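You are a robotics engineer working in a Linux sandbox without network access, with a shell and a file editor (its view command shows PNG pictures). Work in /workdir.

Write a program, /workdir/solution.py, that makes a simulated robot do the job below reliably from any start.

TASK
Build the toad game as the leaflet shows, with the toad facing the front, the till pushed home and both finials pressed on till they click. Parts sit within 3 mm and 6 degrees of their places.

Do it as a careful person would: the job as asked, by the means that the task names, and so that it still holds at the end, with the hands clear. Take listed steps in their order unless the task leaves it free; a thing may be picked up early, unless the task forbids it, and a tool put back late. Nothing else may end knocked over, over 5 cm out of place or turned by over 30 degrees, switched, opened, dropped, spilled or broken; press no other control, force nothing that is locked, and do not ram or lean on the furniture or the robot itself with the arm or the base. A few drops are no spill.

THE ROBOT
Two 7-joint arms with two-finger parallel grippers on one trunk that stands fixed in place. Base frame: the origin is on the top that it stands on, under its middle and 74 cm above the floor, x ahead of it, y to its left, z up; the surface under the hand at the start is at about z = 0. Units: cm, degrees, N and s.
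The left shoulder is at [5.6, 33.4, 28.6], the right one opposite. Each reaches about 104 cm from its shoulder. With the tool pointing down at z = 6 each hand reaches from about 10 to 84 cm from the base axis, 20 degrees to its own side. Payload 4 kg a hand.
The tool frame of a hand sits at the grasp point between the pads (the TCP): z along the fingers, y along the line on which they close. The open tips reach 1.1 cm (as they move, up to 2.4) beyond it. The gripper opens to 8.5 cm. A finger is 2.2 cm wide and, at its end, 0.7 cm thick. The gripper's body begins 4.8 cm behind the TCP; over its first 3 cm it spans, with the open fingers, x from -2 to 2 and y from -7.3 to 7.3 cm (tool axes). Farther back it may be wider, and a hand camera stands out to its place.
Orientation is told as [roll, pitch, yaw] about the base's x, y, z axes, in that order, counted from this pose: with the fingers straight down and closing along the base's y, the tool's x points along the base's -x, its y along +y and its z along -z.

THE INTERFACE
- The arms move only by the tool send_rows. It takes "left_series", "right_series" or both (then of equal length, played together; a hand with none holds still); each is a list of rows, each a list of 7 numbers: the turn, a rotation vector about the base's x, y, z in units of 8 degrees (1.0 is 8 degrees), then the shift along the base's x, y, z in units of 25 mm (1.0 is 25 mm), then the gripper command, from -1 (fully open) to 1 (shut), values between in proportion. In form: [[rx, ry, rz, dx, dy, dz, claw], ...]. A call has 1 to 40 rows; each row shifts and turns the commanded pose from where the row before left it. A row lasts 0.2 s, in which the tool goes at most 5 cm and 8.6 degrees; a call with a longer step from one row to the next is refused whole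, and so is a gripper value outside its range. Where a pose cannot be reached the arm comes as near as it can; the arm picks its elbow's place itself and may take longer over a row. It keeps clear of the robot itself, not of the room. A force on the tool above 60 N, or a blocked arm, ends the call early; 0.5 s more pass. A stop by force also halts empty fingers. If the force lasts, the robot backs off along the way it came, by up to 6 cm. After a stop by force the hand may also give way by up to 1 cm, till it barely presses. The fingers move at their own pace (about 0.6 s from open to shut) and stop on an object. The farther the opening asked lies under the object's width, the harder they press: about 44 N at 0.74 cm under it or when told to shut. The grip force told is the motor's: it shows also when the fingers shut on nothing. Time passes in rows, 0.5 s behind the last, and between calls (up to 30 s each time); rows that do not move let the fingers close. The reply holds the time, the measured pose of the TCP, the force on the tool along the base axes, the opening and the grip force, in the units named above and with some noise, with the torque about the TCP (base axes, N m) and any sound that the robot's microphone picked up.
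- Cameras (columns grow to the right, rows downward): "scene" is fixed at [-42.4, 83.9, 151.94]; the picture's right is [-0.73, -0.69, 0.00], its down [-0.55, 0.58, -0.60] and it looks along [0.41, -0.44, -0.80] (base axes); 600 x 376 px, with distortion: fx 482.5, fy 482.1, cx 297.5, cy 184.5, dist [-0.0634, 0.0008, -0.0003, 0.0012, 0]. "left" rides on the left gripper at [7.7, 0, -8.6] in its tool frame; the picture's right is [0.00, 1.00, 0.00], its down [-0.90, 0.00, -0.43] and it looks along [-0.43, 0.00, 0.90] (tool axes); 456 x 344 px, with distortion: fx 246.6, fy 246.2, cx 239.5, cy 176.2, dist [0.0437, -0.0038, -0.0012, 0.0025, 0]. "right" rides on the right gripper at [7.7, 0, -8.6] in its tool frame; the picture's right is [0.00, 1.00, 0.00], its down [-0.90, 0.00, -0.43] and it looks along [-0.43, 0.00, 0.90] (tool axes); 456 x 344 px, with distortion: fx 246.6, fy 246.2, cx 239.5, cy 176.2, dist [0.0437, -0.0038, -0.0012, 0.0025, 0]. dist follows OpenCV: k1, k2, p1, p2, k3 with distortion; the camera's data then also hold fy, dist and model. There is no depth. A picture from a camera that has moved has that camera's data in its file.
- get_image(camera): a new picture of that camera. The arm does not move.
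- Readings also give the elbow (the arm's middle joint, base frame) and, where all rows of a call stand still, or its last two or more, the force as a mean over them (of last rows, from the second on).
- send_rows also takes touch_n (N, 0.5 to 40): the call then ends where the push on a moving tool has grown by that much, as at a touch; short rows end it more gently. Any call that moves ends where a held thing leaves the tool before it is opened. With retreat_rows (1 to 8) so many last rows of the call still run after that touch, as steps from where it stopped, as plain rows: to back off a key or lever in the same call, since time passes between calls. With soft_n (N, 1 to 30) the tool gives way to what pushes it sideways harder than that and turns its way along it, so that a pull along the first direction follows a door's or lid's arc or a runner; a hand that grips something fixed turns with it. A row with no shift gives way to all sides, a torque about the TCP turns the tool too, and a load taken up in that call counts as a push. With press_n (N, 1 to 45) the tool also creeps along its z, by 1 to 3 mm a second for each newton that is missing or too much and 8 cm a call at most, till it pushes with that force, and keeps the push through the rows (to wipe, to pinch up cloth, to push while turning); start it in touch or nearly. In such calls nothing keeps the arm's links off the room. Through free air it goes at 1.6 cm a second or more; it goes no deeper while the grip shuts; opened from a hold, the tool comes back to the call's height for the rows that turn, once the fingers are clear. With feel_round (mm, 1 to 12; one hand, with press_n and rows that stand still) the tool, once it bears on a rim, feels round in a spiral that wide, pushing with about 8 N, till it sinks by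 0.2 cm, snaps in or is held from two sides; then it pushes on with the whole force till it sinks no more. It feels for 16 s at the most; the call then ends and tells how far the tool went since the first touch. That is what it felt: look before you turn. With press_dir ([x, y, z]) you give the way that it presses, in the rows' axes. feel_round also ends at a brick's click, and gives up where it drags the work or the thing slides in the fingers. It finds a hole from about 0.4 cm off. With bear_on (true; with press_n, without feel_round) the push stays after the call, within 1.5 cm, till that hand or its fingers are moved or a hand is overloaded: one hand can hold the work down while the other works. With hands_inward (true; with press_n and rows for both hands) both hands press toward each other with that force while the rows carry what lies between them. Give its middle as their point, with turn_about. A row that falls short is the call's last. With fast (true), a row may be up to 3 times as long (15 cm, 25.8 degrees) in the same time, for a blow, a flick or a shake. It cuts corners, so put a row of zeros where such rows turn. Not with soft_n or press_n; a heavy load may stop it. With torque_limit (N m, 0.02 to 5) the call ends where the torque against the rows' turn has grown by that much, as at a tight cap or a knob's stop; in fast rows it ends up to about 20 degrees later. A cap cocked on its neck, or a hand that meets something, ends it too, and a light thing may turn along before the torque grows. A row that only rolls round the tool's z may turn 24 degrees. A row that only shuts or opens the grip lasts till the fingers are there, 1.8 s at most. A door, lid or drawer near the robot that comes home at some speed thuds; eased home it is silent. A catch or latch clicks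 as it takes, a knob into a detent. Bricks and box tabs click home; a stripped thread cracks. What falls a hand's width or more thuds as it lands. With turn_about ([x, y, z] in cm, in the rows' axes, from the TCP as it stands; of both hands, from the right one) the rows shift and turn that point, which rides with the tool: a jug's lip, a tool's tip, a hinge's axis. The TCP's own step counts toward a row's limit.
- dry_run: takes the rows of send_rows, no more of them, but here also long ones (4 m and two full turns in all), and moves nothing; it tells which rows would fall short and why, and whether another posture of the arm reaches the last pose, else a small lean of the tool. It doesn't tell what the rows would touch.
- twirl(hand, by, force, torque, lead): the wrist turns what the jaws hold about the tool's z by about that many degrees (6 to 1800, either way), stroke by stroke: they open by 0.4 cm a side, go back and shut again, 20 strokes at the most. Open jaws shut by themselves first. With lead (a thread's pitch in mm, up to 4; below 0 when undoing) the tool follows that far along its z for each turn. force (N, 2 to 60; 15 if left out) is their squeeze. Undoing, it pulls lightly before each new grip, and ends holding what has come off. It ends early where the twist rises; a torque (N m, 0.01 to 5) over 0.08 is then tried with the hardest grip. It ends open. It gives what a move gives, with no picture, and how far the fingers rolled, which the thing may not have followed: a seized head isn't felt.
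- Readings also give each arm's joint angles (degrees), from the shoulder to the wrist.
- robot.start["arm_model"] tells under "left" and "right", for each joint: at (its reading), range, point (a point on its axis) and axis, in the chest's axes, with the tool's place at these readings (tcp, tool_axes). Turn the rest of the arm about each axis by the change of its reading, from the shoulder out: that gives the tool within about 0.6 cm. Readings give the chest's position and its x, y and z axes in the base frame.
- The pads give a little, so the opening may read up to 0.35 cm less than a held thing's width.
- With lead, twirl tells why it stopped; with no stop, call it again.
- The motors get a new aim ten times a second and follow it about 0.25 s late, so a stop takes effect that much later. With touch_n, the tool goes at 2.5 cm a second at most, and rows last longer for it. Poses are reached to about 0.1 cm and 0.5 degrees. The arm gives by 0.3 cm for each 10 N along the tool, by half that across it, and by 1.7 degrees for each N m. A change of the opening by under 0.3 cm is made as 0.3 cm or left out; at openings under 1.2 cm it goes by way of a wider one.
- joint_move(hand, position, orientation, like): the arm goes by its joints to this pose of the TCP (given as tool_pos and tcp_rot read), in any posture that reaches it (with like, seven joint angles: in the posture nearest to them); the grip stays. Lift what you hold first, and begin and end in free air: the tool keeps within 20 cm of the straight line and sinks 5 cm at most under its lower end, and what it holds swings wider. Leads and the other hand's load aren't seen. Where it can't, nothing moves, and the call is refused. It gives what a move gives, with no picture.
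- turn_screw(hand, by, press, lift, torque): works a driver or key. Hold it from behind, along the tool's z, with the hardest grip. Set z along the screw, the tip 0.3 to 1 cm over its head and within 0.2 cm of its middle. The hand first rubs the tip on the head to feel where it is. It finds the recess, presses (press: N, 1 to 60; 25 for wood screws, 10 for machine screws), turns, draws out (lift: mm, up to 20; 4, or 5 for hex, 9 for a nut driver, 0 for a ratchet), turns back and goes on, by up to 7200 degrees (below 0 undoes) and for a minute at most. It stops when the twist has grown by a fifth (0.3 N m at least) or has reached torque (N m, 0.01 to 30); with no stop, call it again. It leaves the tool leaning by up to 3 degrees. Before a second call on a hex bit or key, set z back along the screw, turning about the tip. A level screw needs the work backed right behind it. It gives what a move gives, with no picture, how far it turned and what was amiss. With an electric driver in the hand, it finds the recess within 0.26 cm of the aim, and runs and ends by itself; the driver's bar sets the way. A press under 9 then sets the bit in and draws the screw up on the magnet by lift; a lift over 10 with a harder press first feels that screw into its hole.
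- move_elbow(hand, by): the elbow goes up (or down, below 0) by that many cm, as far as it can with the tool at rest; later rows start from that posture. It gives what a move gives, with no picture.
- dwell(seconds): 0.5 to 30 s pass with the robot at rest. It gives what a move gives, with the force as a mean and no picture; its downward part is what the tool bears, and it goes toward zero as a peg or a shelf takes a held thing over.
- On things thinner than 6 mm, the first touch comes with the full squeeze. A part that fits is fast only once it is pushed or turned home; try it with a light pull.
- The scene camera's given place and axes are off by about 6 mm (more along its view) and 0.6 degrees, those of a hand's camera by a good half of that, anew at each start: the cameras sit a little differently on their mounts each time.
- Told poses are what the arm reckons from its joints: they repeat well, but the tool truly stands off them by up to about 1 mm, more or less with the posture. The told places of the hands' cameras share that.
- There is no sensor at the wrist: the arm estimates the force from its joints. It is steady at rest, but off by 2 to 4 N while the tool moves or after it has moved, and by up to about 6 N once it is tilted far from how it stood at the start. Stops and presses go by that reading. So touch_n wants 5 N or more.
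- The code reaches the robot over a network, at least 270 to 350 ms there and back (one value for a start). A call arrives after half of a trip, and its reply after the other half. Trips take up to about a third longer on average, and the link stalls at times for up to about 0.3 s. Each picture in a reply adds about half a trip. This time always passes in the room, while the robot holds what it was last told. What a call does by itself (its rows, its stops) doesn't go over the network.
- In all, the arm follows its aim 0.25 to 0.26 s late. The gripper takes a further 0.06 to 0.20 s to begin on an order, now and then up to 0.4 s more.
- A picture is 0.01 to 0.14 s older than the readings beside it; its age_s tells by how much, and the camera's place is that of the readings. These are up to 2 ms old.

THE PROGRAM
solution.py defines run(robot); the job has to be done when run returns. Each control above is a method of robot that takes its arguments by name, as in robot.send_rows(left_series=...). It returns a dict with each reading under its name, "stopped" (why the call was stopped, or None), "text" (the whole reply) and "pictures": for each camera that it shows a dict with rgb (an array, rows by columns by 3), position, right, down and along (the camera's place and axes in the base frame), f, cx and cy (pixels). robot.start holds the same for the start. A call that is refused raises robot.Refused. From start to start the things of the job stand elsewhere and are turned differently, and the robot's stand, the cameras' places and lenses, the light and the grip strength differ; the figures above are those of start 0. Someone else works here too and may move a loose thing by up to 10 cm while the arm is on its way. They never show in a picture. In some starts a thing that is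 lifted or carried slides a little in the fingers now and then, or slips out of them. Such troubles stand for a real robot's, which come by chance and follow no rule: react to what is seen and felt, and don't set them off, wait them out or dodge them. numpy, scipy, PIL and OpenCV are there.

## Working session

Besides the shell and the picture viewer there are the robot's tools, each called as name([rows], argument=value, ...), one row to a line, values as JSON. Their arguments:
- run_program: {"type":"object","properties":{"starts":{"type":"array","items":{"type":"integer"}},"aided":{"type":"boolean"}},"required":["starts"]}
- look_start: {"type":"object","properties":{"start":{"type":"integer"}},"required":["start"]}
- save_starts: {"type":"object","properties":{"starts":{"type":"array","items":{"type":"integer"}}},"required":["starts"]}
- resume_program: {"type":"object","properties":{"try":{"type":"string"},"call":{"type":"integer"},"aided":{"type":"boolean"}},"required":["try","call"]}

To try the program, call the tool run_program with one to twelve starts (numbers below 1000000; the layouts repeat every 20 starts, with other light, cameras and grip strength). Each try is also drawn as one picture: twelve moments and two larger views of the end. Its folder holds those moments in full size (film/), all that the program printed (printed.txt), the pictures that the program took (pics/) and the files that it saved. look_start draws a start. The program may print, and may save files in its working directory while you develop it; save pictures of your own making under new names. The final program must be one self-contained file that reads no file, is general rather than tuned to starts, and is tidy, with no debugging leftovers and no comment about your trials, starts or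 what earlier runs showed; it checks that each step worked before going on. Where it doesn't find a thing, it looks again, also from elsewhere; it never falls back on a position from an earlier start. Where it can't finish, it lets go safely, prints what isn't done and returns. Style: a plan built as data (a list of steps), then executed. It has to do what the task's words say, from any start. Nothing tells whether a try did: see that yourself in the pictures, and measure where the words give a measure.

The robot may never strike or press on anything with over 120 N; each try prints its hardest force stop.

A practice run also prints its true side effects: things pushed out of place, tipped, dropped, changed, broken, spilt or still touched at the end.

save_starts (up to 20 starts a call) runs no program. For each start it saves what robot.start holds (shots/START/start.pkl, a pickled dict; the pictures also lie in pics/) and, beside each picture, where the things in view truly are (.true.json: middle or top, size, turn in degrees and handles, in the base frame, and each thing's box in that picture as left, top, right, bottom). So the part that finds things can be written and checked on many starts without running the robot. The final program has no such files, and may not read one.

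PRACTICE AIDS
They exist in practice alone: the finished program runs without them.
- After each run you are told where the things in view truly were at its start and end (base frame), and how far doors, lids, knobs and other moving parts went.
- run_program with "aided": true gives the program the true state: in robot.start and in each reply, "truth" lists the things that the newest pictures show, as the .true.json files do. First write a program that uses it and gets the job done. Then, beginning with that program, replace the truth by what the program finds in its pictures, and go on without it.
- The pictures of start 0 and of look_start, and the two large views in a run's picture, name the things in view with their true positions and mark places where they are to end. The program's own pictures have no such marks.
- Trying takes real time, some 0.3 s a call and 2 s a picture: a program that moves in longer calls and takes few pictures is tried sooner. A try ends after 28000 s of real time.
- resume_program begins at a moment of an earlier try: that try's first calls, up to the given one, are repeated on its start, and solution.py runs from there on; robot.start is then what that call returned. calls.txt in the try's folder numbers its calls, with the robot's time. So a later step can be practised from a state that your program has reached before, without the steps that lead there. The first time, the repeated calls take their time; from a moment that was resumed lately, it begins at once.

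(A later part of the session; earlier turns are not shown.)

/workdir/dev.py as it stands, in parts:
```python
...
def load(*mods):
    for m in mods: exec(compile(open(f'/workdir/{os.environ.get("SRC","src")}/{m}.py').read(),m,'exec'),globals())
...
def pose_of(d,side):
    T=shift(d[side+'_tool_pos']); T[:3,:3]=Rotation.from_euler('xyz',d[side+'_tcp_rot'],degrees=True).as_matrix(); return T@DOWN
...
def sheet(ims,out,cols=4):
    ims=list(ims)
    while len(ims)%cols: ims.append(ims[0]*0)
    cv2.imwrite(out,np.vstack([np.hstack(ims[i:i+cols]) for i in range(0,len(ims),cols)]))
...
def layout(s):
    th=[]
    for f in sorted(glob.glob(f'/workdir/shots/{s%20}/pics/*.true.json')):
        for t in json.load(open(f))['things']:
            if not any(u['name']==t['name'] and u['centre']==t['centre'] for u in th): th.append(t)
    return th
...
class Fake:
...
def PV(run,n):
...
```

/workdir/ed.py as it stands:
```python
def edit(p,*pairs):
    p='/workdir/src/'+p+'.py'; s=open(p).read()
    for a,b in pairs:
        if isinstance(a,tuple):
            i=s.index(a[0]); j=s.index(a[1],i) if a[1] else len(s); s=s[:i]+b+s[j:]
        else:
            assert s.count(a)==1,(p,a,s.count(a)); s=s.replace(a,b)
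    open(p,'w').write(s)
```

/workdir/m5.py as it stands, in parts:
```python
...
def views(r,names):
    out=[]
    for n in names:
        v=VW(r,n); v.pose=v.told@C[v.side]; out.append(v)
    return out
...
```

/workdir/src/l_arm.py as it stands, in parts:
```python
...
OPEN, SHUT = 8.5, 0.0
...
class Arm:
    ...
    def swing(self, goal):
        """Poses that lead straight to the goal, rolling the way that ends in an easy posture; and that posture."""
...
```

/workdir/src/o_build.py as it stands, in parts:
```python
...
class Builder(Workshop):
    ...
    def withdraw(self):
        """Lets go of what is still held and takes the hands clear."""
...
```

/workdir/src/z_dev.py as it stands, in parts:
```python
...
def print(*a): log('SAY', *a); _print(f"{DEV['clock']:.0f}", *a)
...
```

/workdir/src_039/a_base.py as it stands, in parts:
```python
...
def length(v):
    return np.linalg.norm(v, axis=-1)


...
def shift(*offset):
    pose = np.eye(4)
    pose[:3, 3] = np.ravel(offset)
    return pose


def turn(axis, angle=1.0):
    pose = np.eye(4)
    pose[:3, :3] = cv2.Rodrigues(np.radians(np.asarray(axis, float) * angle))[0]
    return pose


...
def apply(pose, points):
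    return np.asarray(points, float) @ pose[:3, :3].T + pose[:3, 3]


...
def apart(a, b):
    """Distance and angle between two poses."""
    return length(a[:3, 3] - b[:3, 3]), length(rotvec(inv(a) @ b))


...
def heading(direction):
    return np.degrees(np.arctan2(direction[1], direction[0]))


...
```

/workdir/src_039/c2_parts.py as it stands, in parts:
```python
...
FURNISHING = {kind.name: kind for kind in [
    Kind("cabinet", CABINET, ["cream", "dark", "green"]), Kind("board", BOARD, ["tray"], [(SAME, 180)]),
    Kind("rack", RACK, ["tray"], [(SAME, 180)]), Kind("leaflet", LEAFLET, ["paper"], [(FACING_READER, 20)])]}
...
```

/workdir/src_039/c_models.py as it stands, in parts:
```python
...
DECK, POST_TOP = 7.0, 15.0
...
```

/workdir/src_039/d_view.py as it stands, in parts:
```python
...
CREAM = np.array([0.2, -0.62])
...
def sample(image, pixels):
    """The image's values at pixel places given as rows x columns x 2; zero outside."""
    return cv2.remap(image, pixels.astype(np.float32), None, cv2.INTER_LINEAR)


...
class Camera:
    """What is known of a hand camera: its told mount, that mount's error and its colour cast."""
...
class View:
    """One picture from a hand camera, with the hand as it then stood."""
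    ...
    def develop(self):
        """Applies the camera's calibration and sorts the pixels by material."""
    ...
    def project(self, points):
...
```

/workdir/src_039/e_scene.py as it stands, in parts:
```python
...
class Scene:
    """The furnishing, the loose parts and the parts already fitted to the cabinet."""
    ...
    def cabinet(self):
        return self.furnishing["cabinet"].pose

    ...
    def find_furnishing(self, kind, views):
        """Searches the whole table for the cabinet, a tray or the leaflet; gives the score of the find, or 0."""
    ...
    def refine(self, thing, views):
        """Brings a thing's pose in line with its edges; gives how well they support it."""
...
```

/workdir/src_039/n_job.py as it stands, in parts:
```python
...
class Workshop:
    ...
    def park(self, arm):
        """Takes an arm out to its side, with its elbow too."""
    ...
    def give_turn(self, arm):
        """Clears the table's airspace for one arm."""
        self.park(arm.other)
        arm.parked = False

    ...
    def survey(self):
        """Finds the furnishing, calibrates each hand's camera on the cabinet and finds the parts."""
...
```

View /workdir/tmp/a.png

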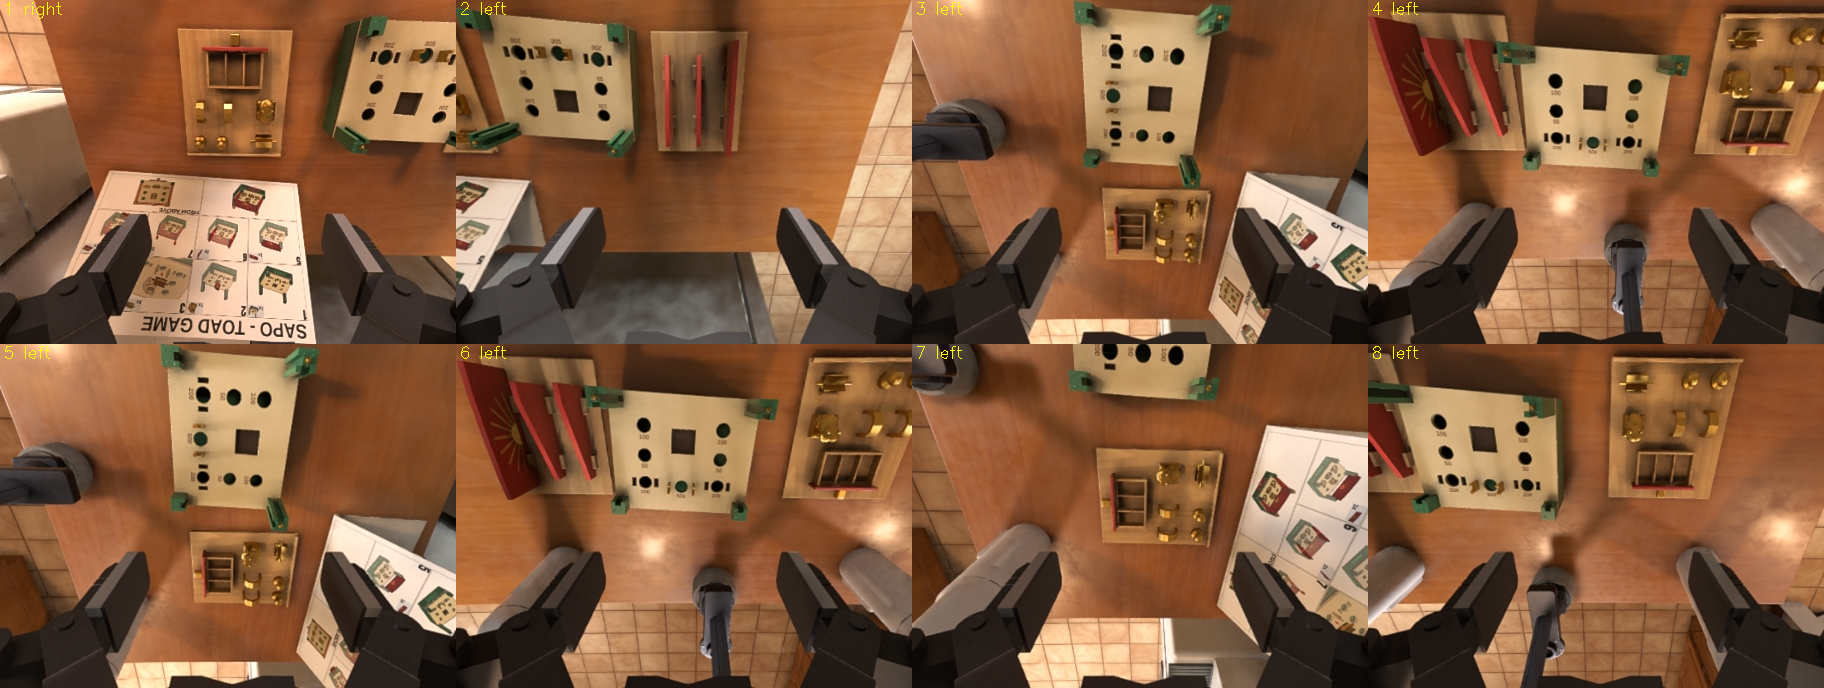

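```bash
cd /workdir && cat > t118.py <<'E'
from dev import *
rows=[]; seen=set()
for f in sorted(glob.glob('runs/0*_start*/v002.pkl')):
    run=f.split('/')[1]; st=int(run.split('start')[1])
    if st in seen: continue
    try: vs=[PV(run,1),PV(run,2)]
    except Exception as e: continue
    if {v.d['side'] for v in vs}!={'left','right'} or 'survey' not in vs[0].d['where'] : continue
    seen.add(st); t=[t for t in layout(st) if 'cabinet' in t['name']][0]
    C=shift(*t['centre'][:2],0)@turn(Z,t['yaw'])
    for v in vs:
        deck=apply(C,[[(x,y,DECK) for x in np.linspace(-4,4,9) for y in (-8,-2,-1,0,6,7,8)]]); px=v.project(deck); ok=sample(v.open,px)>.99
        pads=apply(v.tool,[[(1.1,s*4.71,z) for s in (-1,1) for z in np.linspace(-2.2,.5,12)]]); 
        pt=np.median(sample(v.tones,v.project(pads))[0],0); pb=np.median(sample(v.light[...,1],v.project(pads)))
        if ok.sum()>10:
            rows.append((st,v.d['side']=='left',*np.median(sample(v.tones,px)[ok],0),*pt,pb,np.median(sample(v.light[...,1],px)[ok]),run))
pickle.dump(rows,open('tmp/casts.pkl','wb'))
R=np.array([r[:-1] for r in rows]); print(len(R),len(seen)); print('mean',R.mean(0).round(2),'\nsd',R.std(0).round(3),'\nmin',R.min(0).round(2),'\nmax',R.max(0).round(2))
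print('deck-pad',(R[:,2:4]-R[:,4:6]).mean(0).round(2),(R[:,2:4]-R[:,4:6]).std(0).round(3))
for r in R[np.argsort(-np.linalg.norm((R[:,2:4]-CREAM)*(1,.7),axis=1))[:14]]: print(r.round(2))
E
OMP_NUM_THREADS=1 python t118.py
```

```text
206 103
mean [ 1.0853e+02  5.0000e-01  2.1000e-01 -6.3000e-01  9.0000e-02 -9.0000e-02
  1.7000e-01  3.7000e-01] 
sd [68.184  0.5    0.09   0.101  0.121  0.129  0.106  0.096] 
min [ 0.    0.   -0.06 -0.92 -0.18 -0.71  0.01  0.17] 
max [ 2.39e+02  1.00e+00  7.10e-01 -1.80e-01  6.30e-01  2.60e-01  4.50e-01
  6.90e-01]
deck-pad [ 0.12 -0.54] [0.07  0.089]
[105.     1.     0.71  -0.92   0.62  -0.37   0.2    0.3 ]
[ 2.28e+02  0.00e+00  5.50e-01 -8.20e-01  4.50e-01 -2.20e-01  1.00e-01
  4.10e-01]
[ 6.8e+01  1.0e+00  1.7e-01 -1.8e-01  1.4e-01  2.6e-01  2.0e-02  3.7e-01]
[55.    1.   -0.06 -0.43 -0.18  0.08  0.06  0.43]
[ 2.28e+02  1.00e+00  4.50e-01 -8.10e-01  2.80e-01 -1.70e-01  2.00e-02
  3.10e-01]
[ 1.37e+02  0.00e+00  3.60e-01 -8.90e-01  3.50e-01 -3.90e-01  1.10e-01
  3.40e-01]
[199.     1.     0.4   -0.83   0.24  -0.24   0.25   0.33]
[ 1.34e+02  0.00e+00  2.00e-02 -4.10e-01 -6.00e-02  1.00e-02  1.20e-01
  3.80e-01]
[ 1.1e+02  1.0e+00 -1.0e-02 -4.9e-01 -1.8e-01  1.2e-01  1.5e-01  2.4e-01]
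[ 1.89e+02  1.00e+00  3.50e-01 -8.10e-01  2.70e-01 -3.10e-01  1.80e-01
  4.00e-01]
[ 1.12e+02  1.00e+00  2.00e-02 -4.80e-01 -1.40e-01  9.00e-02  3.10e-01
  3.70e-01]
[ 8.1e+01  0.0e+00  3.7e-01 -7.7e-01  5.2e-01 -7.1e-01  2.0e-02  2.3e-01]
[ 2.21e+02  0.00e+00  3.40e-01 -8.00e-01  2.50e-01 -2.40e-01  5.00e-02
  2.80e-01]
[65.    1.    0.34 -0.8   0.23 -0.25  0.41  0.56]
```

```bash
cd /workdir && cat > t119.py <<'E'
from dev import *
rows=pickle.load(open('tmp/casts.pkl','rb')); runs=list(dict.fromkeys(r[-1] for r in rows)); true={(r[0],r[1]):np.array(r[2:4]) for r in rows}
rng=np.random.default_rng(int(sys.argv[1])); sd=float(sys.argv[2])
def test(vs,colours,C):
    sc=Scene(); s=sc.find_furnishing(replace(FURNISHING['cabinet'],colours=colours),vs)
    return (round(apart(sc.cabinet,C)[0],1),round(apart(sc.cabinet,C)[1])) if s else None
bad=Counter()
for run in runs[int(sys.argv[1])%2::2]:
    st=int(run.split('start')[1]); vs=[PV(run,1),PV(run,2)]; t=[t for t in layout(st) if 'cabinet' in t['name']][0]; C=shift(*t['centre'][:2],0)@turn(Z,t['yaw'])
    offs=[]
    for v in vs:
        a=rng.normal()*sd; v.camera.cream=CREAM+(a,-.6*a+rng.normal()*sd*.6); v.develop(); offs.append((true[st,v.d['side']=='left']-v.camera.cream).round(2))
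    t0=time.process_time(); r=[test(vs,c,C) for c in (['cream','dark','green'],['dark','green'],['green'])]
    f=[not x or x[0]>1.5 or x[1]>10 for x in r]
    for i,x in enumerate(f): bad[i]+=x
    if any(f[1:]): print(st,offs,r,f'{time.process_time()-t0:.1f}s',flush=True)
print(bad,len(runs)/2)
E
export OMP_NUM_THREADS=1; (python t119.py 0 0.22 > tmp/o0.txt & python t119.py 1 0.22 > tmp/o1.txt; wait); cat tmp/o0.txt tmp/o1.txt
```

```text
22 [array([0.08, 0.06]), array([-0.11, -0.05])] [(np.float64(0.5), 0), (np.float64(18.3), 81), (np.float64(0.5), 0)] 0.6s
61 [array([ 0.04, -0.05]), array([-0.33, -0.1 ])] [(np.float64(0.2), 0), (np.float64(15.5), 180), (np.float64(0.1), 0)] 0.6s
78 [array([ 0.3 , -0.12]), array([0.01, 0.  ])] [(np.float64(0.5), 1), None, (np.float64(0.3), 1)] 0.6s
83 [array([ 0.19, -0.28]), array([ 0.13, -0.21])] [None, None, (np.float64(0.3), 1)] 0.6s
117 [array([-0.28,  0.07]), array([-0.18, -0.03])] [None, (np.float64(0.7), 0), (np.float64(3.1), 87)] 0.6s
119 [array([-0.24,  0.06]), array([-0.11,  0.34])] [None, (np.float64(0.2), 0), (np.float64(3.0), 90)] 0.6s
122 [array([ 0.18, -0.08]), array([ 0.34, -0.28])] [None, (np.float64(18.3), 82), (np.float64(0.1), 2)] 0.5s
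180 [array([ 0.15, -0.15]), array([ 0.17, -0.16])] [(np.float64(0.3), 1), None, (np.float64(0.3), 0)] 0.6s
198 [array([-0.16,  0.21]), array([0.47, 0.03])] [None, (np.float64(0.5), 0), None] 0.6s
228 [array([ 0.63, -0.29]), array([ 0.35, -0.33])] [None, None, None] 0.6s
Counter({0: 20, 1: np.int64(7), 2: np.int64(4)}) 51.5
2 [array([-0.17,  0.08]), array([ 0.13, -0.11])] [(np.float64(0.2), 1), (np.float64(18.3), 81), (np.float64(1.1), 6)] 0.6s
38 [array([ 0.22, -0.48]), array([-0.07, -0.14])] [(np.float64(0.3), 0), (np.float64(16.5), 82), (np.float64(0.4), 1)] 0.6s
42 [array([0.04, 0.36]), array([-0.07,  0.11])] [(np.float64(0.6), 0), (np.float64(17.8), 82), (np.float64(0.6), 0)] 0.6s
60 [array([-0.  , -0.08]), array([0.21, 0.  ])] [None, (np.float64(16.4), 76), (np.float64(0.2), 0)] 0.5s
62 [array([-0.05,  0.16]), array([ 0.02, -0.04])] [(np.float64(0.6), 0), (np.float64(18.3), 82), (np.float64(0.6), 0)] 0.6s
81 [array([-0.02, -0.12]), array([ 0.29, -0.23])] [None, None, None] 0.5s
102 [array([-0.08,  0.09]), array([ 0.23, -0.14])] [None, (np.float64(18.3), 81), (np.float64(0.5), 0)] 0.6s
118 [array([ 0.13, -0.19]), array([ 0.22, -0.28])] [None, (np.float64(19.8), 0), None] 0.5s
120 [array([-0.3 ,  0.46]), array([ 0.5 , -0.37])] [None, None, (np.float64(74.5), 7)] 0.6s
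123 [array([-0.54,  0.34]), array([ 0.25, -0.33])] [None, (np.float64(0.9), 1), (np.float64(60.9), 91)] 0.6s
138 [array([ 0.24, -0.25]), array([-0.03,  0.14])] [(np.float64(0.6), 1), (np.float64(19.1), 1), (np.float64(0.7), 1)] 0.6s
182 [array([-0.13,  0.04]), array([ 0.37, -0.34])] [None, (np.float64(18.0), 81), (np.float64(0.7), 1)] 0.6s
221 [array([ 0.49, -0.41]), array([ 0.19, -0.37])] [None, None, None] 0.6s
Counter({0: 19, 1: np.int64(12), 2: np.int64(5)}) 51.5
```

save_starts(starts=[300,301,302,303,304,305,306,307,308,309,310,311,312,313,314,315,316,317,318,319])

```text
shots/300: start.pkl, pics/000_scene.true.json, pics/000_right.true.json, pics/000_left.true.json
shots/301: start.pkl, pics/000_scene.true.json, pics/000_right.true.json, pics/000_left.true.json
shots/302: start.pkl, pics/000_scene.true.json, pics/000_right.true.json, pics/000_left.true.json
shots/303: start.pkl, pics/000_scene.true.json, pics/000_right.true.json, pics/000_left.true.json
shots/304: start.pkl, pics/000_scene.true.json, pics/000_right.true.json, pics/000_left.true.json
shots/305: start.pkl, pics/000_scene.true.json, pics/000_right.true.json, pics/000_left.true.json
shots/306: start.pkl, pics/000_scene.true.json, pics/000_right.true.json, pics/000_left.true.json
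shots/307: start.pkl, pics/000_scene.true.json, pics/000_right.true.json, pics/000_left.true.json
shots/308: start.pkl, pics/000_scene.true.json, pics/000_right.true.json, pics/000_left.true.json
shots/309: start.pkl, pics/000_scene.true.json, pics/000_right.true.json, pics/000_left.true.json
shots/310: start.pkl, pics/000_scene.true.json, pics/000_right.true.json, pics/000_left.true.json
shots/311: start.pkl, pics/000_scene.true.json, pics/000_right.true.json, pics/000_left.true.json
shots/312: start.pkl, pics/000_scene.true.json, pics/000_right.true.json, pics/000_left.true.json
shots/313: start.pkl, pics/000_scene.true.json, pics/000_right.true.json, pics/000_left.true.json
shots/314: start.pkl, pics/000_scene.true.json, pics/000_right.true.json, pics/000_left.true.json
shots/315: start.pkl, pics/000_scene.true.json, pics/000_right.true.json, pics/000_left.true.json
shots/316: start.pkl, pics/000_scene.true.json, pics/000_right.true.json, pics/000_left.true.json
shots/317: start.pkl, pics/000_scene.true.json, pics/000_right.true.json, pics/000_left.true.json
shots/318: start.pkl, pics/000_scene.true.json, pics/000_right.true.json, pics/000_left.true.json
shots/319: start.pkl, pics/000_scene.true.json, pics/000_right.true.json, pics/000_left.true.json
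```

```bash
cd /workdir && python - <<'E'
from ed import edit
edit('d_view',
("""def calibrate(camera, views, cabinet):
""","""def common_tones(views):
    \"\"\"The tones of the largest even areas in some views. Whatever the colour cast, the deck's is one of them.\"\"\"
    tones = np.vstack([view.tones[view.open > 0] for view in views]) - CREAM
    counts, edges, _ = np.histogram2d(*tones.T, bins=60, range=[(-0.9, 0.9)] * 2)
    counts = cv2.GaussianBlur(counts, (0, 0), 1)
    peaks = np.argwhere(counts == cv2.dilate(counts, np.ones((5, 5), np.uint8)))
    return [CREAM + (edges[peak] + edges[peak + 1]) / 2 for peak in peaks[np.argsort(-counts[tuple(peaks.T)])[:8]]]


def balance(views, cream):
    \"\"\"Takes a tone for the deck's in the views of one camera.\"\"\"
    for view in views:
        view.camera.cream = cream
        view.develop()


def deck_tone(views, cabinet):
    deck = apply(cabinet.pose, [[(x, y, DECK) for x in np.linspace(-4, 4, 9) for y in (-8, -2, -1, 0, 6, 7, 8)]])
    tones = np.vstack([sample(view.tones, view.project(deck))[sample(view.open, view.project(deck)) > 0.99]
                       for view in views])
    return np.median(tones, axis=0) if len(tones) else CREAM


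def calibrate(camera, views, cabinet):
"""),
("""    for sightings, reaches in (far, (9, 6, 3)), (far + near, (7, 5, 3, 2, 1.5)):
""","""    balance(views, deck_tone(views, cabinet))
    for sightings, reaches in (far, (9, 6, 3)), (far + near, (7, 5, 3, 2, 1.5)):
"""),
(("""        for view in views:
            view.develop()
    deck = apply(cabinet.pose""",None),"""        balance(views, deck_tone(views, cabinet))
    return True
"""))
edit('e_scene',
("""    def find_trays(self, views):
""","""    def find_cast(self, views):
        \"\"\"Finds a camera's colour cast, as the one under which its views show the cabinet best.\"\"\"
        def merit(cream):
            balance(views, cream)
            trial = Scene()
            score = trial.find_furnishing(FURNISHING["cabinet"], views)
            return score and score * max(0, trial.refine(trial.furnishing["cabinet"], views) - 0.2)

        balance(views, max([CREAM, *common_tones(views)], key=merit))

    def find_trays(self, views):
"""))
edit('n_job',
("""            views += [self.view(arm, point, 38, yaw) for yaw in (-90, 180)]
""","""            views += [self.view(arm, point, 38, yaw) for yaw in (-90, 180)]
            if not self.surveyed:
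                self.scene.find_cast([view for view in views if view.camera is arm.camera])
"""),
("""        path, posture = arm.swing(goal)
        height =""","""        path, posture = arm.swing(goal)
        arm.parked = False
        height ="""),
("""            self.give_turn(arm)
            overview = self.view(arm, cabinet.middle, 38, 0)
""","""            self.give_turn(arm)
            overview = self.view(arm, cabinet.middle, 38, 0)
"""))
edit('o_build',
("""                if not self.surveyed:
                    self.survey()
""","""                if not self.surveyed:
                    if tries:
                        self.withdraw()
                    self.survey()
"""))
E
grep -n "parked" src/[k-o]*.py | cut -c1-170
cat > t120.py <<'E'
from dev import *
rows=pickle.load(open('tmp/casts.pkl','rb')); n=bad=0
for r in rows[int(sys.argv[1])::2]:
    run,st=r[-1],r[0]; v=PV(run,2 if r[1] else 1); t=[t for t in layout(st) if 'cabinet' in t['name']][0]; C=shift(*t['centre'][:2],0)@turn(Z,t['yaw'])
    seen=sample(v.open,v.project(apply(C,[[(x,y,7) for x in range(-10,11,2) for y in range(-8,9,2)]]))).mean()
    sc=Scene(); t0=time.process_time(); sc.find_cast([v]); s=sc.find_furnishing(FURNISHING['cabinet'],[v]); e=np.round(apart(sc.cabinet,C),1) if s else None
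    n+=1
    if e is None or e[0]>1.5 or e[1]>8 or length(v.camera.cream-r[2:4])>.1: bad+=1; print(st,v.d['side'],f'seen {seen:.2f}',e,v.camera.cream.round(2),np.round(r[2:4],2),f'{time.process_time()-t0:.1f}s',flush=True)
print(bad,n)
E
export OMP_NUM_THREADS=1; (python t120.py 0 > tmp/o0.txt & python t120.py 1 > tmp/o1.txt; wait); cat tmp/o0.txt tmp/o1.txt
```

```text
src/l_arm.py:38:        self.opening, self.parked, self.clicked = OPEN, False, False
src/m_plan.py:206:                takings += [Carry(hold.cost + grip.effort + arm.parked, arm, self.part, grip, hold)] if hold else []
src/n_job.py:41:        arm.parked = False
src/n_job.py:74:        if not arm.parked:
src/n_job.py:80:            arm.parked = True
src/n_job.py:85:        arm.parked = False
src/n_job.py:98:            bool(arm.part), arm.outward * point[1] < -15, arm.parked, -arm.outward * point[1]))
src/o_build.py:271:        taker.opening, taker.parked = OPEN, False
src/o_build.py:406:            pair[0].strain(pair[1]) + 2 * pair[0].parked + apart(pair[0].tool, pair[1])[1] / 90
src/o_build.py:490:        arm, tool = min(pushers, key=lambda pusher: pusher[0].strain(pusher[1]) + pusher[0].parked
22 right seen 0.20 [28.9  6. ] [ 0.52 -0.88] [ 0.16 -0.53] 1.5s
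42 right seen 0.20 None [ 0.2  -0.62] [ 0.12 -0.41] 1.6s
62 right seen 0.20 [28.9  8. ] [ 0.55 -0.94] [ 0.19 -0.55] 1.6s
122 right seen 0.19 [0.4 0. ] [ 0.2  -0.62] [ 0.35 -0.78] 1.6s
182 right seen 0.21 [28.5  7. ] [ 0.43 -0.9 ] [ 0.07 -0.55] 1.5s
5 103
64 left seen 0.97 [0.8 0. ] [ 0.2  -0.62] [ 0.2  -0.75] 1.6s
1 103
```

```bash
cd /workdir && python - <<'E'
from ed import edit
edit('e_scene',
(("    def find_cast(self, views):","    def find_trays(self, views):"),""),
("""        return found.support - doubt
""","""        return found.support - doubt


def find_cast(views):
    \"\"\"Finds a camera's colour cast, as the one under which its views show the bare cabinet best.\"\"\"
    def merit(cream):
        balance(views, cream)
        scene = Scene()
        score = scene.find_furnishing(FURNISHING["cabinet"], views)
        return score and score * max(0, scene.refine(scene.furnishing["cabinet"], views) - 0.3)

    balance(views, max([views[0].camera.cream, *common_tones(views)], key=merit))
"""))
edit('n_job',("self.scene.find_cast(","find_cast("),
("""        self.park(arm.other)
        arm.parked = False
""","""        self.park(arm.other)
"""))
edit('o_build',("taker.opening, taker.parked = OPEN, False","taker.opening = OPEN"))
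E
sed -i 's/sc.find_cast(/find_cast(/' t120.py
export OMP_NUM_THREADS=1; (python t120.py 0 > tmp/o0.txt & python t120.py 1 > tmp/o1.txt; wait); cat tmp/o0.txt tmp/o1.txt
python - <<'E'
from dev import *
for a in (3,7,9,13):
    vs=[PV('040_start228',a),PV('040_start228',a+1)]; vs[1].camera=vs[0].camera; find_cast(vs); sc=Scene(); print(a,vs[0].camera.cream.round(2),sc.find_furnishing(FURNISHING['cabinet'],vs) and (sc.cabinet[:3,3].round(1),round(heading(sc.cabinet[:3,0]))))
E
cat shots/300/pics/000_left.true.json | head -c 900; ls shots/300/pics
```

```text
22 right seen 0.20 None [ 0.2  -0.62] [ 0.16 -0.53] 1.5s
42 right seen 0.20 None [ 0.2  -0.62] [ 0.12 -0.41] 1.6s
62 right seen 0.20 None [ 0.2  -0.62] [ 0.19 -0.55] 1.7s
122 right seen 0.19 [0.4 0. ] [ 0.2  -0.62] [ 0.35 -0.78] 1.7s
182 right seen 0.21 None [ 0.2  -0.62] [ 0.07 -0.55] 1.6s
5 103
64 left seen 0.97 [0.8 0. ] [ 0.2  -0.62] [ 0.2  -0.75] 1.7s
1 103
3 [ 0.43 -0.72] (array([31.2,  7.2,  0. ]), -94)
7 [ 0.46 -0.82] (array([31.8,  7.2,  0. ]), -94)
9 [ 0.43 -0.72] (array([30.9,  7.2,  0. ]), -96)
13 [ 0.43 -0.72] (array([30.9,  7.2,  0. ]), -94)
{"time_s": 0.0, "things": [{"name": "toad game cabinet", "centre": [30.1, 14.0, 7.9], "size": [22.0, 18.0, 15.8], "yaw": 175.0, "tilt": 0, "foot_top_z": [0.0, 15.8], "box": [129, -6, 295, 174]}, {"name": "back wall", "centre": [34.0, 44.5, 5.0], "size": [18.8, 0.8, 8.3], "yaw": 0.0, "tilt": 0, "foot_top_z": [0.8, 9.1], "box": [379, 44, 452, 174]}, {"name": "side wall", "centre": [34.0, 39.0, 4.6], "size": [14.8, 0.8, 7.6], "yaw": 0.0, "tilt": 0, "foot_top_z": [0.8, 8.4], "box": [352, 61, 385, 162]}, {"name": "side wall", "centre": [34.0, 33.5, 4.6], "size": [14.8, 0.8, 7.6], "yaw": 0.0, "tilt": 0, "foot_top_z": [0.8, 8.4], "box": [322, 62, 348, 162]}, {"name": "brass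 toad", "centre": [35.9, -7.6, 3.5], "size": [3.6, 4.3, 5.4], "yaw": 39.0, "tilt": 0, "foot_top_z": [0.8, 6.2], "box": [79, 104, 119, 135]}, {"name": "brass mill", "centre": [42.5, -6.0, 1.9], "size": [5.4, 2.9, 2.9], "yaw": 000_left.json
000_left.png
000_left.true.json
000_right.json
000_right.png
000_right.true.json
000_scene.json
000_scene.png
000_scene.true.json
```

save_starts(starts=[320,321,322,323,324,325,326,327,328,329,330,331,332,333,334,335,336,337,338,339])

```text
shots/320: start.pkl, pics/000_scene.true.json, pics/000_right.true.json, pics/000_left.true.json
shots/321: start.pkl, pics/000_scene.true.json, pics/000_right.true.json, pics/000_left.true.json
shots/322: start.pkl, pics/000_scene.true.json, pics/000_right.true.json, pics/000_left.true.json
shots/323: start.pkl, pics/000_scene.true.json, pics/000_right.true.json, pics/000_left.true.json
shots/324: start.pkl, pics/000_scene.true.json, pics/000_right.true.json, pics/000_left.true.json
shots/325: start.pkl, pics/000_scene.true.json, pics/000_right.true.json, pics/000_left.true.json
shots/326: start.pkl, pics/000_scene.true.json, pics/000_right.true.json, pics/000_left.true.json
shots/327: start.pkl, pics/000_scene.true.json, pics/000_right.true.json, pics/000_left.true.json
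shots/328: start.pkl, pics/000_scene.true.json, pics/000_right.true.json, pics/000_left.true.json
shots/329: start.pkl, pics/000_scene.true.json, pics/000_right.true.json, pics/000_left.true.json
shots/330: start.pkl, pics/000_scene.true.json, pics/000_right.true.json, pics/000_left.true.json
shots/331: start.pkl, pics/000_scene.true.json, pics/000_right.true.json, pics/000_left.true.json
shots/332: start.pkl, pics/000_scene.true.json, pics/000_right.true.json, pics/000_left.true.json
shots/333: start.pkl, pics/000_scene.true.json, pics/000_right.true.json, pics/000_left.true.json
shots/334: start.pkl, pics/000_scene.true.json, pics/000_right.true.json, pics/000_left.true.json
shots/335: start.pkl, pics/000_scene.true.json, pics/000_right.true.json, pics/000_left.true.json
shots/336: start.pkl, pics/000_scene.true.json, pics/000_right.true.json, pics/000_left.true.json
shots/337: start.pkl, pics/000_scene.true.json, pics/000_right.true.json, pics/000_left.true.json
shots/338: start.pkl, pics/000_scene.true.json, pics/000_right.true.json, pics/000_left.true.json
shots/339: start.pkl, pics/000_scene.true.json, pics/000_right.true.json, pics/000_left.true.json
```

save_starts(starts=[340,341,342,343,344,345,346,347,348,349,350,351,352,353,354,355,356,357,358,359])

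```text
shots/340: start.pkl, pics/000_scene.true.json, pics/000_right.true.json, pics/000_left.true.json
shots/341: start.pkl, pics/000_scene.true.json, pics/000_right.true.json, pics/000_left.true.json
shots/342: start.pkl, pics/000_scene.true.json, pics/000_right.true.json, pics/000_left.true.json
shots/343: start.pkl, pics/000_scene.true.json, pics/000_right.true.json, pics/000_left.true.json
shots/344: start.pkl, pics/000_scene.true.json, pics/000_right.true.json, pics/000_left.true.json
shots/345: start.pkl, pics/000_scene.true.json, pics/000_right.true.json, pics/000_left.true.json
shots/346: start.pkl, pics/000_scene.true.json, pics/000_right.true.json, pics/000_left.true.json
shots/347: start.pkl, pics/000_scene.true.json, pics/000_right.true.json, pics/000_left.true.json
shots/348: start.pkl, pics/000_scene.true.json, pics/000_right.true.json, pics/000_left.true.json
shots/349: start.pkl, pics/000_scene.true.json, pics/000_right.true.json, pics/000_left.true.json
shots/350: start.pkl, pics/000_scene.true.json, pics/000_right.true.json, pics/000_left.true.json
shots/351: start.pkl, pics/000_scene.true.json, pics/000_right.true.json, pics/000_left.true.json
shots/352: start.pkl, pics/000_scene.true.json, pics/000_right.true.json, pics/000_left.true.json
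shots/353: start.pkl, pics/000_scene.true.json, pics/000_right.true.json, pics/000_left.true.json
shots/354: start.pkl, pics/000_scene.true.json, pics/000_right.true.json, pics/000_left.true.json
shots/355: start.pkl, pics/000_scene.true.json, pics/000_right.true.json, pics/000_left.true.json
shots/356: start.pkl, pics/000_scene.true.json, pics/000_right.true.json, pics/000_left.true.json
shots/357: start.pkl, pics/000_scene.true.json, pics/000_right.true.json, pics/000_left.true.json
shots/358: start.pkl, pics/000_scene.true.json, pics/000_right.true.json, pics/000_left.true.json
shots/359: start.pkl, pics/000_scene.true.json, pics/000_right.true.json, pics/000_left.true.json
```

save_starts(starts=[360,361,362,363,364,365,366,367,368,369,370,371,372,373,374,375,376,377,378,379])

```text
shots/360: start.pkl, pics/000_scene.true.json, pics/000_right.true.json, pics/000_left.true.json
shots/361: start.pkl, pics/000_scene.true.json, pics/000_right.true.json, pics/000_left.true.json
shots/362: start.pkl, pics/000_scene.true.json, pics/000_right.true.json, pics/000_left.true.json
shots/363: start.pkl, pics/000_scene.true.json, pics/000_right.true.json, pics/000_left.true.json
shots/364: start.pkl, pics/000_scene.true.json, pics/000_right.true.json, pics/000_left.true.json
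shots/365: start.pkl, pics/000_scene.true.json, pics/000_right.true.json, pics/000_left.true.json
shots/366: start.pkl, pics/000_scene.true.json, pics/000_right.true.json, pics/000_left.true.json
shots/367: start.pkl, pics/000_scene.true.json, pics/000_right.true.json, pics/000_left.true.json
shots/368: start.pkl, pics/000_scene.true.json, pics/000_right.true.json, pics/000_left.true.json
shots/369: start.pkl, pics/000_scene.true.json, pics/000_right.true.json, pics/000_left.true.json
shots/370: start.pkl, pics/000_scene.true.json, pics/000_right.true.json, pics/000_left.true.json
shots/371: start.pkl, pics/000_scene.true.json, pics/000_right.true.json, pics/000_left.true.json
shots/372: start.pkl, pics/000_scene.true.json, pics/000_right.true.json, pics/000_left.true.json
shots/373: start.pkl, pics/000_scene.true.json, pics/000_right.true.json, pics/000_left.true.json
shots/374: start.pkl, pics/000_scene.true.json, pics/000_right.true.json, pics/000_left.true.json
shots/375: start.pkl, pics/000_scene.true.json, pics/000_right.true.json, pics/000_left.true.json
shots/376: start.pkl, pics/000_scene.true.json, pics/000_right.true.json, pics/000_left.true.json
shots/377: start.pkl, pics/000_scene.true.json, pics/000_right.true.json, pics/000_left.true.json
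shots/378: start.pkl, pics/000_scene.true.json, pics/000_right.true.json, pics/000_left.true.json
shots/379: start.pkl, pics/000_scene.true.json, pics/000_right.true.json, pics/000_left.true.json
```

save_starts(starts=[380,381,382,383,384,385,386,387,388,389,390,391,392,393,394,395,396,397,398,399])

```text
shots/380: start.pkl, pics/000_scene.true.json, pics/000_right.true.json, pics/000_left.true.json
shots/381: start.pkl, pics/000_scene.true.json, pics/000_right.true.json, pics/000_left.true.json
shots/382: start.pkl, pics/000_scene.true.json, pics/000_right.true.json, pics/000_left.true.json
shots/383: start.pkl, pics/000_scene.true.json, pics/000_right.true.json, pics/000_left.true.json
shots/384: start.pkl, pics/000_scene.true.json, pics/000_right.true.json, pics/000_left.true.json
shots/385: start.pkl, pics/000_scene.true.json, pics/000_right.true.json, pics/000_left.true.json
shots/386: start.pkl, pics/000_scene.true.json, pics/000_right.true.json, pics/000_left.true.json
shots/387: start.pkl, pics/000_scene.true.json, pics/000_right.true.json, pics/000_left.true.json
shots/388: start.pkl, pics/000_scene.true.json, pics/000_right.true.json, pics/000_left.true.json
shots/389: start.pkl, pics/000_scene.true.json, pics/000_right.true.json, pics/000_left.true.json
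shots/390: start.pkl, pics/000_scene.true.json, pics/000_right.true.json, pics/000_left.true.json
shots/391: start.pkl, pics/000_scene.true.json, pics/000_right.true.json, pics/000_left.true.json
shots/392: start.pkl, pics/000_scene.true.json, pics/000_right.true.json, pics/000_left.true.json
shots/393: start.pkl, pics/000_scene.true.json, pics/000_right.true.json, pics/000_left.true.json
shots/394: start.pkl, pics/000_scene.true.json, pics/000_right.true.json, pics/000_left.true.json
shots/395: start.pkl, pics/000_scene.true.json, pics/000_right.true.json, pics/000_left.true.json
shots/396: start.pkl, pics/000_scene.true.json, pics/000_right.true.json, pics/000_left.true.json
shots/397: start.pkl, pics/000_scene.true.json, pics/000_right.true.json, pics/000_left.true.json
shots/398: start.pkl, pics/000_scene.true.json, pics/000_right.true.json, pics/000_left.true.json
shots/399: start.pkl, pics/000_scene.true.json, pics/000_right.true.json, pics/000_left.true.json
```

```bash
cd /workdir && cat > t121.py <<'E'
from dev import *
R=[];ims={}
for st in range(300,400):
    s0=Fake(st).start; t=[t for t in layout(st) if 'cabinet' in t['name']][0]; C=shift(*t['centre'][:2],0)@turn(Z,t['yaw'])
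    for side in ('left','right'):
        p=s0['pictures'][side]; T=pose_of(s0,side); v=View(p,Camera(p,T),8.5,T)
        px=v.project(apply(C,[[(x,y,DECK) for x in np.linspace(-4,4,9) for y in (-8,-2,-1,0,6,7,8)]])); ok=sample(v.open,px)>.99
        g=p['rgb'][...,1].astype(np.float32); noise=np.median(np.abs(cv2.filter2D(g,-1,np.array([[1,-2,1],[-2,4,-2],[1,-2,1]],np.float32))))/4
        a=cv2.GaussianBlur(g,(0,0),.6); b=cv2.GaussianBlur(g,(0,0),2.5); ga=np.hypot(cv2.Sobel(a,-1,1,0),cv2.Sobel(a,-1,0,1)); gb=np.hypot(cv2.Sobel(b,-1,1,0),cv2.Sobel(b,-1,0,1)); sharp=np.percentile(ga,99.5)/np.percentile(gb,99.5)
        tone=np.median(sample(v.tones,px)[ok],0) if ok.sum()>10 else [np.nan]*2; br=np.median(sample(v.light[...,1],px)[ok]) if ok.sum()>10 else np.nan
        R.append((st,side=='left',*tone,tone[1]+.62+.9*(tone[0]-.2),br,np.median(g),noise,sharp,(p['rgb'][...,0]>250).mean())); ims[st,side=='left']=p['rgb']
R=np.array(R,float); names='st left R B cross deck median noise sharp clipped'.split(); out=[]
for c in range(2,10):
    ok=R[np.isfinite(R[:,c])]; o=ok[np.argsort(ok[:,c])]
    print(names[c],f'mean {ok[:,c].mean():.2f} sd {ok[:,c].std():.2f}','low',[(int(r[0]),int(r[1]),float(r[c].round(2))) for r in o[:4]],'high',[(int(r[0]),int(r[1]),float(r[c].round(2))) for r in o[::-1][:4]])
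    for r in o[0],o[-1]:
        im=np.ascontiguousarray(ims[int(r[0]),bool(r[1])][...,::-1]); cv2.putText(im,f'{int(r[0])} {names[c]} {r[c]:.2f}',(3,16),0,.6,(0,255,255),2); out.append(im)
sheet(out,'tmp/a.png',4)
E
OMP_NUM_THREADS=1 python t121.py
```

```text
R mean 0.20 sd 0.08 low [(398, 0, 0.01), (379, 1, 0.06), (381, 1, 0.06), (341, 1, 0.06)] high [(369, 1, 0.42), (311, 1, 0.35), (313, 1, 0.35), (356, 1, 0.33)]
B mean -0.63 sd 0.10 low [(369, 1, -0.85), (356, 1, -0.83), (383, 1, -0.83), (316, 1, -0.8)] high [(339, 1, -0.37), (381, 1, -0.4), (358, 1, -0.44), (395, 1, -0.47)]
cross mean -0.01 sd 0.07 low [(383, 1, -0.14), (399, 1, -0.14), (353, 1, -0.13), (384, 0, -0.12)] high [(339, 1, 0.19), (350, 0, 0.13), (398, 1, 0.11), (376, 0, 0.1)]
deck mean 0.40 sd 0.11 low [(336, 0, 0.14), (378, 0, 0.21), (379, 1, 0.21), (326, 1, 0.22)] high [(395, 1, 0.79), (323, 1, 0.67), (323, 0, 0.59), (363, 1, 0.57)]
median mean 84.47 sd 15.41 low [(306, 1, 53.0), (314, 1, 56.0), (301, 0, 57.0), (303, 1, 60.0)] high [(374, 0, 134.0), (325, 0, 134.0), (323, 0, 126.0), (369, 0, 124.0)]
noise mean 0.75 sd 0.25 low [(300, 1, 0.5), (302, 1, 0.5), (302, 0, 0.5), (304, 0, 0.5)] high [(309, 0, 1.5), (399, 1, 1.25), (373, 1, 1.25), (373, 0, 1.25)]
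sharp mean 2.42 sd 0.27 low [(328, 1, 1.89), (335, 1, 1.89), (386, 1, 1.9), (319, 0, 1.92)] high [(384, 0, 3.17), (380, 0, 3.15), (385, 0, 3.14), (325, 0, 3.09)]
clipped mean 0.02 sd 0.04 low [(303, 1, 0.0), (306, 0, 0.0), (306, 1, 0.0), (304, 1, 0.0)] high [(323, 0, 0.19), (325, 0, 0.18), (326, 0, 0.16), (352, 0, 0.15)]
```

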